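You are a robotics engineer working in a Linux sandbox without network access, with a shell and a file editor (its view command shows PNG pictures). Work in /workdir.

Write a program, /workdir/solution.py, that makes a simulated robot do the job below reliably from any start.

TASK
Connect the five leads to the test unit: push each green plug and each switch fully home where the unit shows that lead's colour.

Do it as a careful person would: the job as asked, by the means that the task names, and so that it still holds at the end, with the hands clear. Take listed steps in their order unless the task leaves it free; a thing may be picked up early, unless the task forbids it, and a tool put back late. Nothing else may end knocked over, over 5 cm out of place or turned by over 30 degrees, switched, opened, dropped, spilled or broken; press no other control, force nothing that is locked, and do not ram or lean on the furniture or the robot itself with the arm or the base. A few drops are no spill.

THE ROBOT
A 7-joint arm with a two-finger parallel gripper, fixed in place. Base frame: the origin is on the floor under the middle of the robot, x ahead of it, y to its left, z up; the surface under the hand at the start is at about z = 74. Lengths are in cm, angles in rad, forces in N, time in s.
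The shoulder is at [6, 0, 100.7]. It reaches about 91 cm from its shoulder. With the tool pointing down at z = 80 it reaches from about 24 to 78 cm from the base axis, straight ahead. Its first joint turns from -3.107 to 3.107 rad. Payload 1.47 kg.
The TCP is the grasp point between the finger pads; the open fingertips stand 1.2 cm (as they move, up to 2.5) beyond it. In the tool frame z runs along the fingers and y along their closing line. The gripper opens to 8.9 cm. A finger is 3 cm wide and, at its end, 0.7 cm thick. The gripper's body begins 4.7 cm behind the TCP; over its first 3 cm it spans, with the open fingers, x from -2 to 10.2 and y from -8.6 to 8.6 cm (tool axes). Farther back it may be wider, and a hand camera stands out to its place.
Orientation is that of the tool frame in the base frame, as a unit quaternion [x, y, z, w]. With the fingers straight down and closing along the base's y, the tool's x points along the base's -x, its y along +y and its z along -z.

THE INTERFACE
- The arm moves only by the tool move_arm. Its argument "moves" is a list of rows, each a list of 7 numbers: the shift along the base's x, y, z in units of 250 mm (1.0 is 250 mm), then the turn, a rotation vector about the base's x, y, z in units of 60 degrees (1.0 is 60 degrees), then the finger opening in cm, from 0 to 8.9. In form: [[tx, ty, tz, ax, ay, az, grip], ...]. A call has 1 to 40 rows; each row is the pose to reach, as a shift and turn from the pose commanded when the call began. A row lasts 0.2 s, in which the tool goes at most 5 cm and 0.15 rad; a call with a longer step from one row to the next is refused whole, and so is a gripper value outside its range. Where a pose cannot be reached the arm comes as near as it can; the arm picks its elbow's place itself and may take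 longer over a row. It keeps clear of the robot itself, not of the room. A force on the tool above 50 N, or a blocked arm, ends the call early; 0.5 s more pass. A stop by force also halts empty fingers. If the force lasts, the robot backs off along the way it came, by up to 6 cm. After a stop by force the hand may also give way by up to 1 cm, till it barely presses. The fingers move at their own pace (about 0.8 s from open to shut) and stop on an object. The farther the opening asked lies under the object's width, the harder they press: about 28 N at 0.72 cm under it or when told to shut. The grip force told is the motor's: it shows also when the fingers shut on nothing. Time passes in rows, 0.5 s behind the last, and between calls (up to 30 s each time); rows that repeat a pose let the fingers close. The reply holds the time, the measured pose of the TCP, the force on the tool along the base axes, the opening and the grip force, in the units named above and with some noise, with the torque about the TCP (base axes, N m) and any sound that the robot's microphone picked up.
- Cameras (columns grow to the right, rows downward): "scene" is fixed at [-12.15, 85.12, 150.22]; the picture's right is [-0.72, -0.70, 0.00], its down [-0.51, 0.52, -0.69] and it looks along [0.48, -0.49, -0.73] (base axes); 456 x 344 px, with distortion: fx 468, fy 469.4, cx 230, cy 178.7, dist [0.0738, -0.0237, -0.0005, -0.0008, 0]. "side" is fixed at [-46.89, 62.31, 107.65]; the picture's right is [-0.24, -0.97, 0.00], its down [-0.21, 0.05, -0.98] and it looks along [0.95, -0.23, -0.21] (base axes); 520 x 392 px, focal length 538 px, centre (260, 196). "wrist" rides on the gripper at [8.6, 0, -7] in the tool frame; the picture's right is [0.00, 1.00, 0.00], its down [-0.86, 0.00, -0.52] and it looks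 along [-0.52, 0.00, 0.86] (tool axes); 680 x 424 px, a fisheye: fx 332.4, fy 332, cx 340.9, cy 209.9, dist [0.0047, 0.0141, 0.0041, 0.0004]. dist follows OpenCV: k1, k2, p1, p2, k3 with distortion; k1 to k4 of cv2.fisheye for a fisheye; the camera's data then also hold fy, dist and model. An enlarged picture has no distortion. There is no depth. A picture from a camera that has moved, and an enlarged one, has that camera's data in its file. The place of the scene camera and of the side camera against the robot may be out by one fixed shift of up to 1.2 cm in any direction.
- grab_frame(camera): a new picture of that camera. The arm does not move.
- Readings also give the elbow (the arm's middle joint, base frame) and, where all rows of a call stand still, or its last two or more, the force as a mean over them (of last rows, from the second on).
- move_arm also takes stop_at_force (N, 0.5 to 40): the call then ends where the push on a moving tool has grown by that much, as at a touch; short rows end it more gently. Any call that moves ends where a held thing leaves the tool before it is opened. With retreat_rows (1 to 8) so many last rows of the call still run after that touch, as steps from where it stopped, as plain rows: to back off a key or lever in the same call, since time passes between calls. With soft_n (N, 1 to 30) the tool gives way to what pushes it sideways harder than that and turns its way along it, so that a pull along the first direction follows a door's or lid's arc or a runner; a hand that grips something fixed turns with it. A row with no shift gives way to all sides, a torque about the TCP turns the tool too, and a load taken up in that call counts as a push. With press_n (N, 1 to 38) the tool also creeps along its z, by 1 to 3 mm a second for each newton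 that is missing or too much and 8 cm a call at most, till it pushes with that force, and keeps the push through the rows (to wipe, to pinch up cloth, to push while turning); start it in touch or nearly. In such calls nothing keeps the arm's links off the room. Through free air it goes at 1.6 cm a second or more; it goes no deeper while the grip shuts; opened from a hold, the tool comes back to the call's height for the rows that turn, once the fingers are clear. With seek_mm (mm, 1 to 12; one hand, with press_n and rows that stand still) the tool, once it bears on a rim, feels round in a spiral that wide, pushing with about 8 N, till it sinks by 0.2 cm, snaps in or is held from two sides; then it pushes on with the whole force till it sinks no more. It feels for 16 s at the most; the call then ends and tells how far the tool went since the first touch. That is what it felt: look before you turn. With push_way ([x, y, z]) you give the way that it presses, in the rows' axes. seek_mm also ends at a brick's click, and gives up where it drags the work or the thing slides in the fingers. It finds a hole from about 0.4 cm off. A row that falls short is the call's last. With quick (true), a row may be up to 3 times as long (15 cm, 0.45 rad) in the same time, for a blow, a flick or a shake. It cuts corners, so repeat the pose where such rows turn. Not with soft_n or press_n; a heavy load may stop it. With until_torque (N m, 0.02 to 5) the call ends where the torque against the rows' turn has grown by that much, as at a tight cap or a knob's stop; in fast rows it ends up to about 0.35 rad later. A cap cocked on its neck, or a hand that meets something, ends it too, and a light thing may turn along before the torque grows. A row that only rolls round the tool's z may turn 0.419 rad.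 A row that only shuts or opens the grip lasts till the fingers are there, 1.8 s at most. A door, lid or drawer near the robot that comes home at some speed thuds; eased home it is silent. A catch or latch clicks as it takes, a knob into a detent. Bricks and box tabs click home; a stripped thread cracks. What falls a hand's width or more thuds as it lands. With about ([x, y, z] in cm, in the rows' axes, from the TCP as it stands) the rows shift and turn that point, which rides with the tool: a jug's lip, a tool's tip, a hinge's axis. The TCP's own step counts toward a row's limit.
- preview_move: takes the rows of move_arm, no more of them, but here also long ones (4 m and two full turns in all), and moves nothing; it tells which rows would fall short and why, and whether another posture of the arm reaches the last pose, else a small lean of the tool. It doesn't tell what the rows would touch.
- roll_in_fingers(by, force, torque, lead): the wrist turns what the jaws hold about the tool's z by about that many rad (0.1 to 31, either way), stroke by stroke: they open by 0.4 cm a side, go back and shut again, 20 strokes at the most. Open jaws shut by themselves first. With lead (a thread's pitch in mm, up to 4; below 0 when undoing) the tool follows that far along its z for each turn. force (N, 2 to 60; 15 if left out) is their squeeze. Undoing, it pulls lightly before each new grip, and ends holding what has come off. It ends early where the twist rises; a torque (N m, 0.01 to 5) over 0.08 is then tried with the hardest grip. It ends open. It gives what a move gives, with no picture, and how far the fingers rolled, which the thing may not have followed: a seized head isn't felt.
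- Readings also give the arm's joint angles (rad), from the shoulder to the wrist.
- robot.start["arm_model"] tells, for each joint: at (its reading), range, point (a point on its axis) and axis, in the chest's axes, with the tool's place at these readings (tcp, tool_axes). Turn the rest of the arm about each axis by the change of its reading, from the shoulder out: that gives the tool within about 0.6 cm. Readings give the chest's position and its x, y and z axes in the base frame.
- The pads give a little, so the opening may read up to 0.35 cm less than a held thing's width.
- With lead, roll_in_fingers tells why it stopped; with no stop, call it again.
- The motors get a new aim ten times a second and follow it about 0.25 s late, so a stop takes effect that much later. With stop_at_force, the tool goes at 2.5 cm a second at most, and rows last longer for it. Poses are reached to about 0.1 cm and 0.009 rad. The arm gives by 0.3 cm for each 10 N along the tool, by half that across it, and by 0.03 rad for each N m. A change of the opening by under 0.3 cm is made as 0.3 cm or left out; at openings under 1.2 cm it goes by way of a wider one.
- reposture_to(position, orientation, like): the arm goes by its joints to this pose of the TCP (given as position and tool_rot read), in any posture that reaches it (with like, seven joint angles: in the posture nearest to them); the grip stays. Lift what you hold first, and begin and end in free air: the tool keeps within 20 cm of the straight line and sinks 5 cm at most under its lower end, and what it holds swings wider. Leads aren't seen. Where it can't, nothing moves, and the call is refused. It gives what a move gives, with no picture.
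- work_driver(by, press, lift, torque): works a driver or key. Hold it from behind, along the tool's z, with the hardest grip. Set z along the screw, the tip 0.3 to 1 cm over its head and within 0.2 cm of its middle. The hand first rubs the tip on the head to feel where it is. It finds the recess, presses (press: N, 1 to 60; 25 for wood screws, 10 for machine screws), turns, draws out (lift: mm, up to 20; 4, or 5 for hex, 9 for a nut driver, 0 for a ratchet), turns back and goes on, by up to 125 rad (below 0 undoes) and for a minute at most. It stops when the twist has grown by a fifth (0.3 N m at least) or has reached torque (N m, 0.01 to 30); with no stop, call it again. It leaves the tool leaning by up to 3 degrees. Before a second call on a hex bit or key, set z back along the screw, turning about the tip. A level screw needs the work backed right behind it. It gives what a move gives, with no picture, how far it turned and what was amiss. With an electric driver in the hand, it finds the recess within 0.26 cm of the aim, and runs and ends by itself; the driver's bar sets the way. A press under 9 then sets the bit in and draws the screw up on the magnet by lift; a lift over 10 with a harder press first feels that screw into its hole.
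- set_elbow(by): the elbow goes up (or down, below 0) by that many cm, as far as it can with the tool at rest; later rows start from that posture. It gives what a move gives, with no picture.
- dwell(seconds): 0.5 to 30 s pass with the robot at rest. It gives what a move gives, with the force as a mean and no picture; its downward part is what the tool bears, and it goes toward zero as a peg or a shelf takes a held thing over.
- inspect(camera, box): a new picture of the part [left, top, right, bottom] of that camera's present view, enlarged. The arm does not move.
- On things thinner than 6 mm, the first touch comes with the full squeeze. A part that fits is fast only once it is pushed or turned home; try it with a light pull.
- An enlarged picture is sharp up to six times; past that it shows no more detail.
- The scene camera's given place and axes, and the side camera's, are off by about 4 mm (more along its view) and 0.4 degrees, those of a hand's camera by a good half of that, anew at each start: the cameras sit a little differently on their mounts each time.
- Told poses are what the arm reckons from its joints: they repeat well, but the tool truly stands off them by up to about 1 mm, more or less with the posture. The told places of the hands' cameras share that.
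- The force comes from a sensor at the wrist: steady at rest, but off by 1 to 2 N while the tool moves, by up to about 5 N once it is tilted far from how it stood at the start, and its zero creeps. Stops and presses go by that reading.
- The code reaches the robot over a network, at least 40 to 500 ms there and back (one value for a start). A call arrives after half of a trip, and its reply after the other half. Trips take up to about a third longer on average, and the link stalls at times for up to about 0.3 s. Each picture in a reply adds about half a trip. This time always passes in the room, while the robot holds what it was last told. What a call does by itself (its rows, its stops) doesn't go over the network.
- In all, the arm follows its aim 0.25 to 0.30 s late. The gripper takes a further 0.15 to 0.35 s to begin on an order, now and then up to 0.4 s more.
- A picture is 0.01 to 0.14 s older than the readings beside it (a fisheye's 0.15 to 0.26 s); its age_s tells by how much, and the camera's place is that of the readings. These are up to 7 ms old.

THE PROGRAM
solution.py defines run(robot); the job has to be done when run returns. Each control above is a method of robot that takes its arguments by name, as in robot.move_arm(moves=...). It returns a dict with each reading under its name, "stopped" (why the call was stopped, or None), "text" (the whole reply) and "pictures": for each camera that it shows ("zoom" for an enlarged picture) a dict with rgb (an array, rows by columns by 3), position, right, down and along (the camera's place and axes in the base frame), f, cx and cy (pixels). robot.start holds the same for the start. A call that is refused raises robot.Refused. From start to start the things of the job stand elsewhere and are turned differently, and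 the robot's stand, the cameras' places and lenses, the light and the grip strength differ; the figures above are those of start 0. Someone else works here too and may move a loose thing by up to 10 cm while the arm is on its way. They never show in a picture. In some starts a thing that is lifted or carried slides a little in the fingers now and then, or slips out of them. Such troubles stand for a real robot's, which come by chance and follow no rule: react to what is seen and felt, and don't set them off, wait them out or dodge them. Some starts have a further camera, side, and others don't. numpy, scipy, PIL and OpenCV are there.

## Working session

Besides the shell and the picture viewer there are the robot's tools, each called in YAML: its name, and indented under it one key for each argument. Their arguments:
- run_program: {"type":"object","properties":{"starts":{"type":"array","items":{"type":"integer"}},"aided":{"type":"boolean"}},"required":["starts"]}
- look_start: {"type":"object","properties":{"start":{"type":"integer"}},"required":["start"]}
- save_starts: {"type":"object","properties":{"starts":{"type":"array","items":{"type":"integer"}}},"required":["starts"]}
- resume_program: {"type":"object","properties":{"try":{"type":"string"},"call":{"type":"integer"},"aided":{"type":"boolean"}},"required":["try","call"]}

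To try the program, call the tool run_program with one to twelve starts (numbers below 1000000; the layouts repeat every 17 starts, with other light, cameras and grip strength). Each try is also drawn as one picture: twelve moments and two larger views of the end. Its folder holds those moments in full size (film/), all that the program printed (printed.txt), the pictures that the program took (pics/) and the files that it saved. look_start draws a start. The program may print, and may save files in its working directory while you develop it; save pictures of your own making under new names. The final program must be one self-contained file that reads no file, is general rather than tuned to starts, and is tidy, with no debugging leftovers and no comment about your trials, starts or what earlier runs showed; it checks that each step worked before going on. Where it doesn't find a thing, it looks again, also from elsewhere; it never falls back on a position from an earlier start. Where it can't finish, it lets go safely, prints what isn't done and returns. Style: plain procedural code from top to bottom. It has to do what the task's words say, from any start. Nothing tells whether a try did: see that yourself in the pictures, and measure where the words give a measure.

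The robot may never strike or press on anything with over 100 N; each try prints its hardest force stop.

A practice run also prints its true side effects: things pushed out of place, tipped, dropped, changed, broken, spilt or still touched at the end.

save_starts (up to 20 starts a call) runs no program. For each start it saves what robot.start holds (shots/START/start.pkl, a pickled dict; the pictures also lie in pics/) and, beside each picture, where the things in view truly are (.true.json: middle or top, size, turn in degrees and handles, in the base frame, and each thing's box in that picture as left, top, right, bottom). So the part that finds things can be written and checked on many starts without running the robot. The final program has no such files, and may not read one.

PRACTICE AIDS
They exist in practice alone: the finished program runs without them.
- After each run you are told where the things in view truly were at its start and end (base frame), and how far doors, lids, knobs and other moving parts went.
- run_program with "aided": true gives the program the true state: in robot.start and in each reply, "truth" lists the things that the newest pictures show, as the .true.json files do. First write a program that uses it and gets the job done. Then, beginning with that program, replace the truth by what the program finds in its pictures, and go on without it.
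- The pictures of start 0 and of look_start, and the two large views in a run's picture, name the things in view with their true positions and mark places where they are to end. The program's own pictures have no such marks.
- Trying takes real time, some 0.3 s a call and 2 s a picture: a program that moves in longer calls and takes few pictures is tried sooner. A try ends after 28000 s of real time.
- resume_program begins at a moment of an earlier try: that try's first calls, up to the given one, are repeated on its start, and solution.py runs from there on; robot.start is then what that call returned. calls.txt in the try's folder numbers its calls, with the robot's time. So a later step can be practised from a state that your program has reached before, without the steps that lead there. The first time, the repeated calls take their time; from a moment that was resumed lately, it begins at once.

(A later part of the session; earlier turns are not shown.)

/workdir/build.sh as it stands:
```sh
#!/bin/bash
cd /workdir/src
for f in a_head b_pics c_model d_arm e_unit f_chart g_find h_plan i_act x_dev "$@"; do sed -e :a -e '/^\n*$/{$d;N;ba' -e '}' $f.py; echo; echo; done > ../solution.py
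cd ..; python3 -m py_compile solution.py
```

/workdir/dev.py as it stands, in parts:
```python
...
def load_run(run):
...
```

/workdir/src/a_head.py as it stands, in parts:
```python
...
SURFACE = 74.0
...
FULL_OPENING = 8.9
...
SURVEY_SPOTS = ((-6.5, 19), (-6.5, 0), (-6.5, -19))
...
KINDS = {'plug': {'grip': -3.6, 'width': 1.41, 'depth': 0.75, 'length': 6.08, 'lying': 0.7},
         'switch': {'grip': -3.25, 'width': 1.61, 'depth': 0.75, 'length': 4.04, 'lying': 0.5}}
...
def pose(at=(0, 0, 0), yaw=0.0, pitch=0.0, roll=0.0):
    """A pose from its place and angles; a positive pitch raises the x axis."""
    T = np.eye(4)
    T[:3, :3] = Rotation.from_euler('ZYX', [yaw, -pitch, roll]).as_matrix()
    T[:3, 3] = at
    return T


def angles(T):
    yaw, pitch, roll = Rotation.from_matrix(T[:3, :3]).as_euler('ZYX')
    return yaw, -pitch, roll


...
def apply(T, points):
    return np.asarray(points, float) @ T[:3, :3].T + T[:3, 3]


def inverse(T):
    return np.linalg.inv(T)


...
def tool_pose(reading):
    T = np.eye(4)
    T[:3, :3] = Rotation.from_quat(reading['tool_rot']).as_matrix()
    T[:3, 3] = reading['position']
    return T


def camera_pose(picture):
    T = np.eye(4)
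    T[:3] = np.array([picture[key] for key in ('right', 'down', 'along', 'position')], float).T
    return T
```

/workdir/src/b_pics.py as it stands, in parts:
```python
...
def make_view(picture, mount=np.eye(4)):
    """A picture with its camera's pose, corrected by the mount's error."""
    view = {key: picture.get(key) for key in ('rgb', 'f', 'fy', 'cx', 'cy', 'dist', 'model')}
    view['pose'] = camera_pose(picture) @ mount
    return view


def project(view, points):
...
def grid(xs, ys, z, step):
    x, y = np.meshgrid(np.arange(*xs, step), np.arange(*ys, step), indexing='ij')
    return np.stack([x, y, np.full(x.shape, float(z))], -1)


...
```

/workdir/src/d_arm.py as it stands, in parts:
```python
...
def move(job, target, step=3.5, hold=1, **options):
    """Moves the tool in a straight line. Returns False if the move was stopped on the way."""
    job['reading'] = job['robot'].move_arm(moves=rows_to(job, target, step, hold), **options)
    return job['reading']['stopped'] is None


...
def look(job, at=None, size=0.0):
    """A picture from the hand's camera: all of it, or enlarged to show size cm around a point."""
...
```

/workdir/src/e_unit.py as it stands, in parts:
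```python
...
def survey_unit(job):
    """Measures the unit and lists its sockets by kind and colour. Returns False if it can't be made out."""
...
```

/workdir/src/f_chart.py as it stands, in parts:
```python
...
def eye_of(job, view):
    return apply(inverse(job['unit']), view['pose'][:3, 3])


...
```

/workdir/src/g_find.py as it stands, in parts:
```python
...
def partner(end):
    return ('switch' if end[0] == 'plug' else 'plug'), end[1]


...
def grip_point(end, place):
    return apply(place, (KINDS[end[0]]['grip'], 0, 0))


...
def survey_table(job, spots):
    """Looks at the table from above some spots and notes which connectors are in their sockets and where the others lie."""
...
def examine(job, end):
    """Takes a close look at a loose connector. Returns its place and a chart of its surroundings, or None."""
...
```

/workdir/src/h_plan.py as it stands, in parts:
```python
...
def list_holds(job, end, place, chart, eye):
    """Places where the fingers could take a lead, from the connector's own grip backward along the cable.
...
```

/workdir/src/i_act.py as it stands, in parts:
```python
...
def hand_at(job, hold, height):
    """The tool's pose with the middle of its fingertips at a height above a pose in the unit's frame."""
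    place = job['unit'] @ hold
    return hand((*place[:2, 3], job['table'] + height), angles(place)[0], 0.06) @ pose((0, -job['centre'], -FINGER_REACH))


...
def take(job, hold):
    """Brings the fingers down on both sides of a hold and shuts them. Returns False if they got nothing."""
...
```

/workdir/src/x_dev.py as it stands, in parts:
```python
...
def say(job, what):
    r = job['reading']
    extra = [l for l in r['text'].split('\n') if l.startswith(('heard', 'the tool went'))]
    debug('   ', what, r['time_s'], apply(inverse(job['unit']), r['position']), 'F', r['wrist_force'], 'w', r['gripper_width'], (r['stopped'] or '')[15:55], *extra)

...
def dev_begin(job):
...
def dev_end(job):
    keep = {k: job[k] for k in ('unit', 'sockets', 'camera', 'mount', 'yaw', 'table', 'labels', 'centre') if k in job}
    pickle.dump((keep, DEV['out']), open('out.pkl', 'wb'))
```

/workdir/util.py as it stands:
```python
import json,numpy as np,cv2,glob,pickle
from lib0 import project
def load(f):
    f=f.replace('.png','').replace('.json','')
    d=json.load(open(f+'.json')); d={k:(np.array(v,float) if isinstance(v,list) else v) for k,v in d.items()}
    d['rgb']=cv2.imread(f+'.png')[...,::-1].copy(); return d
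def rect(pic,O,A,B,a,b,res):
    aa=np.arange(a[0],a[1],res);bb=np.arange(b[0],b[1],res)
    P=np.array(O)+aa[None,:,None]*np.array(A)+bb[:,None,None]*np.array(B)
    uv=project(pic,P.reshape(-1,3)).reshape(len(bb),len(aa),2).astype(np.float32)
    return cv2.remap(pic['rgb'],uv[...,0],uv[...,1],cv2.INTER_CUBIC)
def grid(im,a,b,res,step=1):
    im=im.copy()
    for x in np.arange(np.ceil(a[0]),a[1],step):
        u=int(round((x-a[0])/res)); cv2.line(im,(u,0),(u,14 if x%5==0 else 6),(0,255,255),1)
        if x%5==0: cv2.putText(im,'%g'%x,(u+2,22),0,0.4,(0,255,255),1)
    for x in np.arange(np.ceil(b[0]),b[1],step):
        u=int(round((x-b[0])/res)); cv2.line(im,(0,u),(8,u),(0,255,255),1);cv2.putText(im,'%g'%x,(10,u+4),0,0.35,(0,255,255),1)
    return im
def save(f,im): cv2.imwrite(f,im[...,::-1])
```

View /workdir/tmp/a.png

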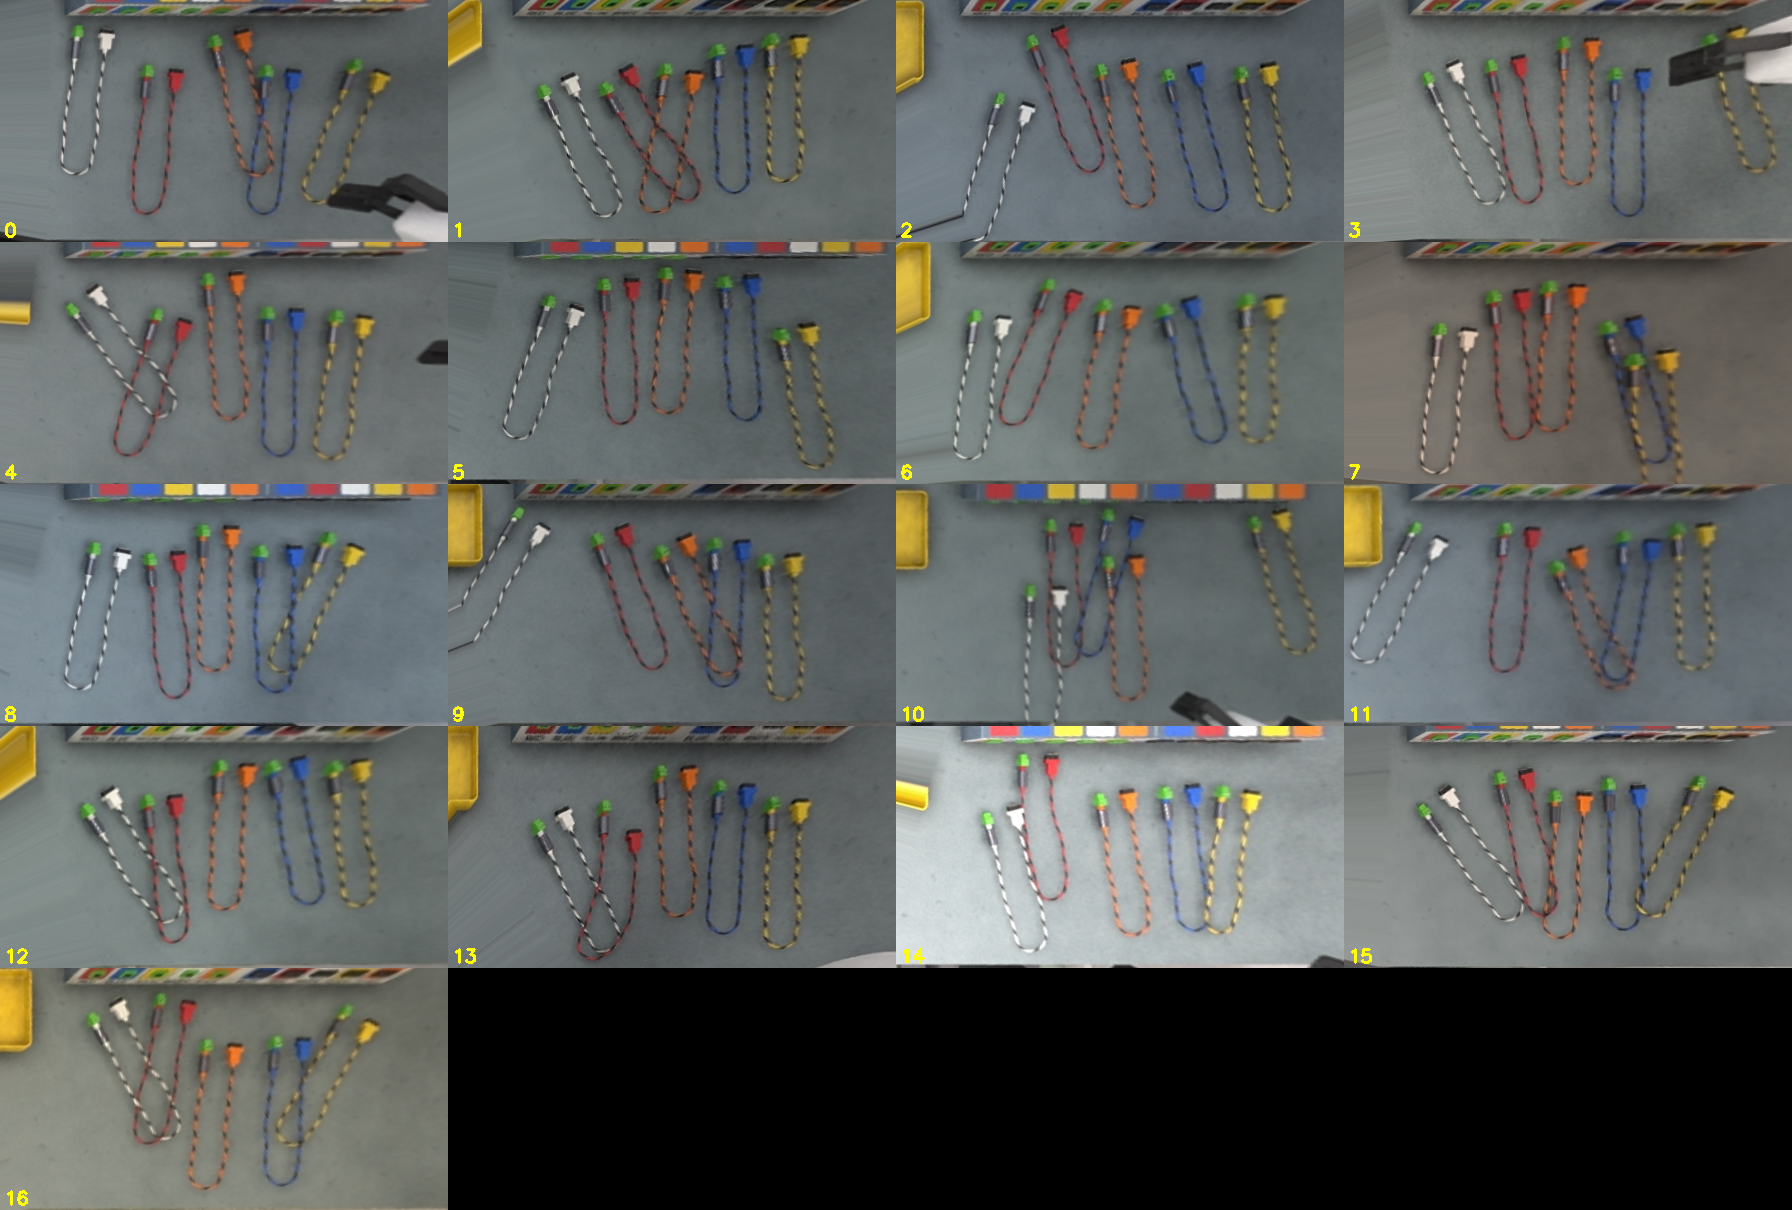

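```bash
cd /workdir; cat > t_x.py <<'E'
exec(open('dev.py').read())
ims=[]
for run,c in (('runs/014_start21',(-21,14)),('runs/014_start18',(-22,2)),('runs/014_start17',(-20,-5))):
    job,out=load_run(run); vs=out[0][2]
    v=min(vs,key=lambda v:np.linalg.norm(eye_of(job,v)[:2]-c))
    G=grid((c[0]-13,c[0]+13),(c[1]-9,c[1]+9),-3.7,0.03)[::-1,::-1]
    px=project(v,apply(job['unit'],G)).astype(np.float32)
    ims.append(cv2.remap(v['rgb'],px[...,0],px[...,1],cv2.INTER_CUBIC))
h=min(i.shape[0] for i in ims)
cv2.imwrite('tmp/a.png',np.hstack([i[:h] for i in ims])[...,::-1])
E
python3 t_x.py
```

```text
(no output)
```

View /workdir/tmp/a.png

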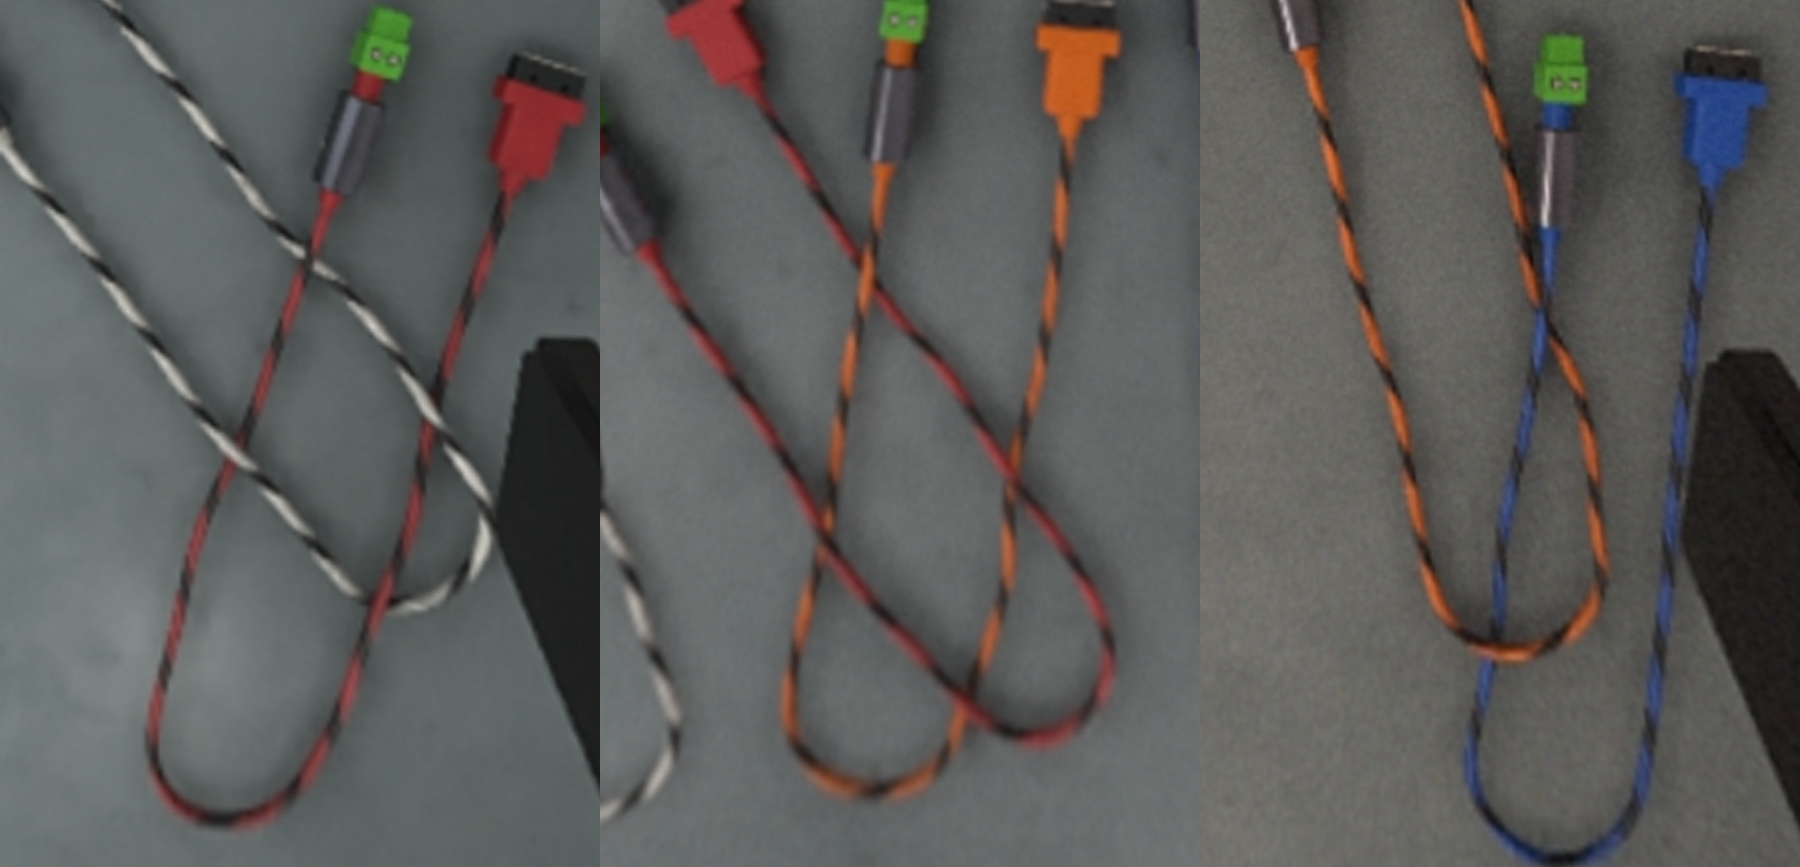

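```bash
cd /workdir; cp -r src src_014; cat > src/x_peel.py <<'E'
def run(robot):
    start = robot.start
    wrist = start['pictures']['wrist']
    job = {'robot': robot, 'reading': start, 'opening': FULL_OPENING, 'table': SURFACE, 'lens': make_view(wrist),
           'camera': inverse(tool_pose(start)) @ camera_pose(wrist), 'mount': np.eye(4), 'centre': 0.0,
           'snapped': set(), 'false leads': {}, 'tries': collections.Counter(), 'shifts': collections.Counter(),
           'snags': collections.Counter()}
    dev_begin(job)
    survey_unit(job)
    survey_table(job, SURVEY_SPOTS)
    legs = {e: apply(P, [(-KINDS[e[0]]['length'] - s, 0, 0) for s in np.arange(0, 20, 0.5)])[:, :2] for e, P in job['loose'].items()}
    hits = []
    for a, b in itertools.combinations(legs, 2):
        d = np.linalg.norm(legs[a][:, None] - legs[b], axis=2)
        if a[1] != b[1] and d.min() < 0.6:
            hits.append((tuple(sorted((a[1], b[1]))), legs[a][np.argmin(d.min(1))]))
    pair = collections.Counter(h[0] for h in hits).most_common(1)[0][0]
    spot = np.mean([h[1] for h in hits if h[0] == pair], 0)
    seed = int(wrist['rgb'].astype(int).sum())
    end = ('plug', pair[seed % 2]); follow = seed // 2 % 2
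    place, chart, eye = examine(job, end)
    hold = list_holds(job, end, place, chart, eye)[0]
    print('EXP', end, 'follow', follow, 'spot', spot, hold['clutter'])
    if not take(job, hold):
        return
    p0 = hold['pose'][:2, 3]; far = grip_point(partner(end), job['loose'][partner(end)])[:2]
    bend = (legs[end][-1] + legs[partner(end)][-1]) / 2
    yaw = angles(hold['pose'])[0]
    way = [(p0, 3), ((p0 + spot) / 2, 10), (spot, 19), (spot, 28), (spot, 37), (spot, 46), (spot, 56)]
    if follow:
        way = [(p0, 3), ((p0 + bend) / 2, 12), (bend, 24), ((2 * bend + far) / 3, 32), ((bend + 2 * far) / 3, 40), (far, 48), (far, 56)]
    for p, h in way:
        ok = move(job, hand_at(job, pose((*p, 0), yaw), h), 0.6, hold=3, stop_at_force=5)
        say(job, 'h%d' % h)
        if h > 15: robot.grab_frame(camera='scene')
        if not ok: break
    look(job)
    dev_end(job)
E
./build.sh x_peel
```

```text
(no output)
```

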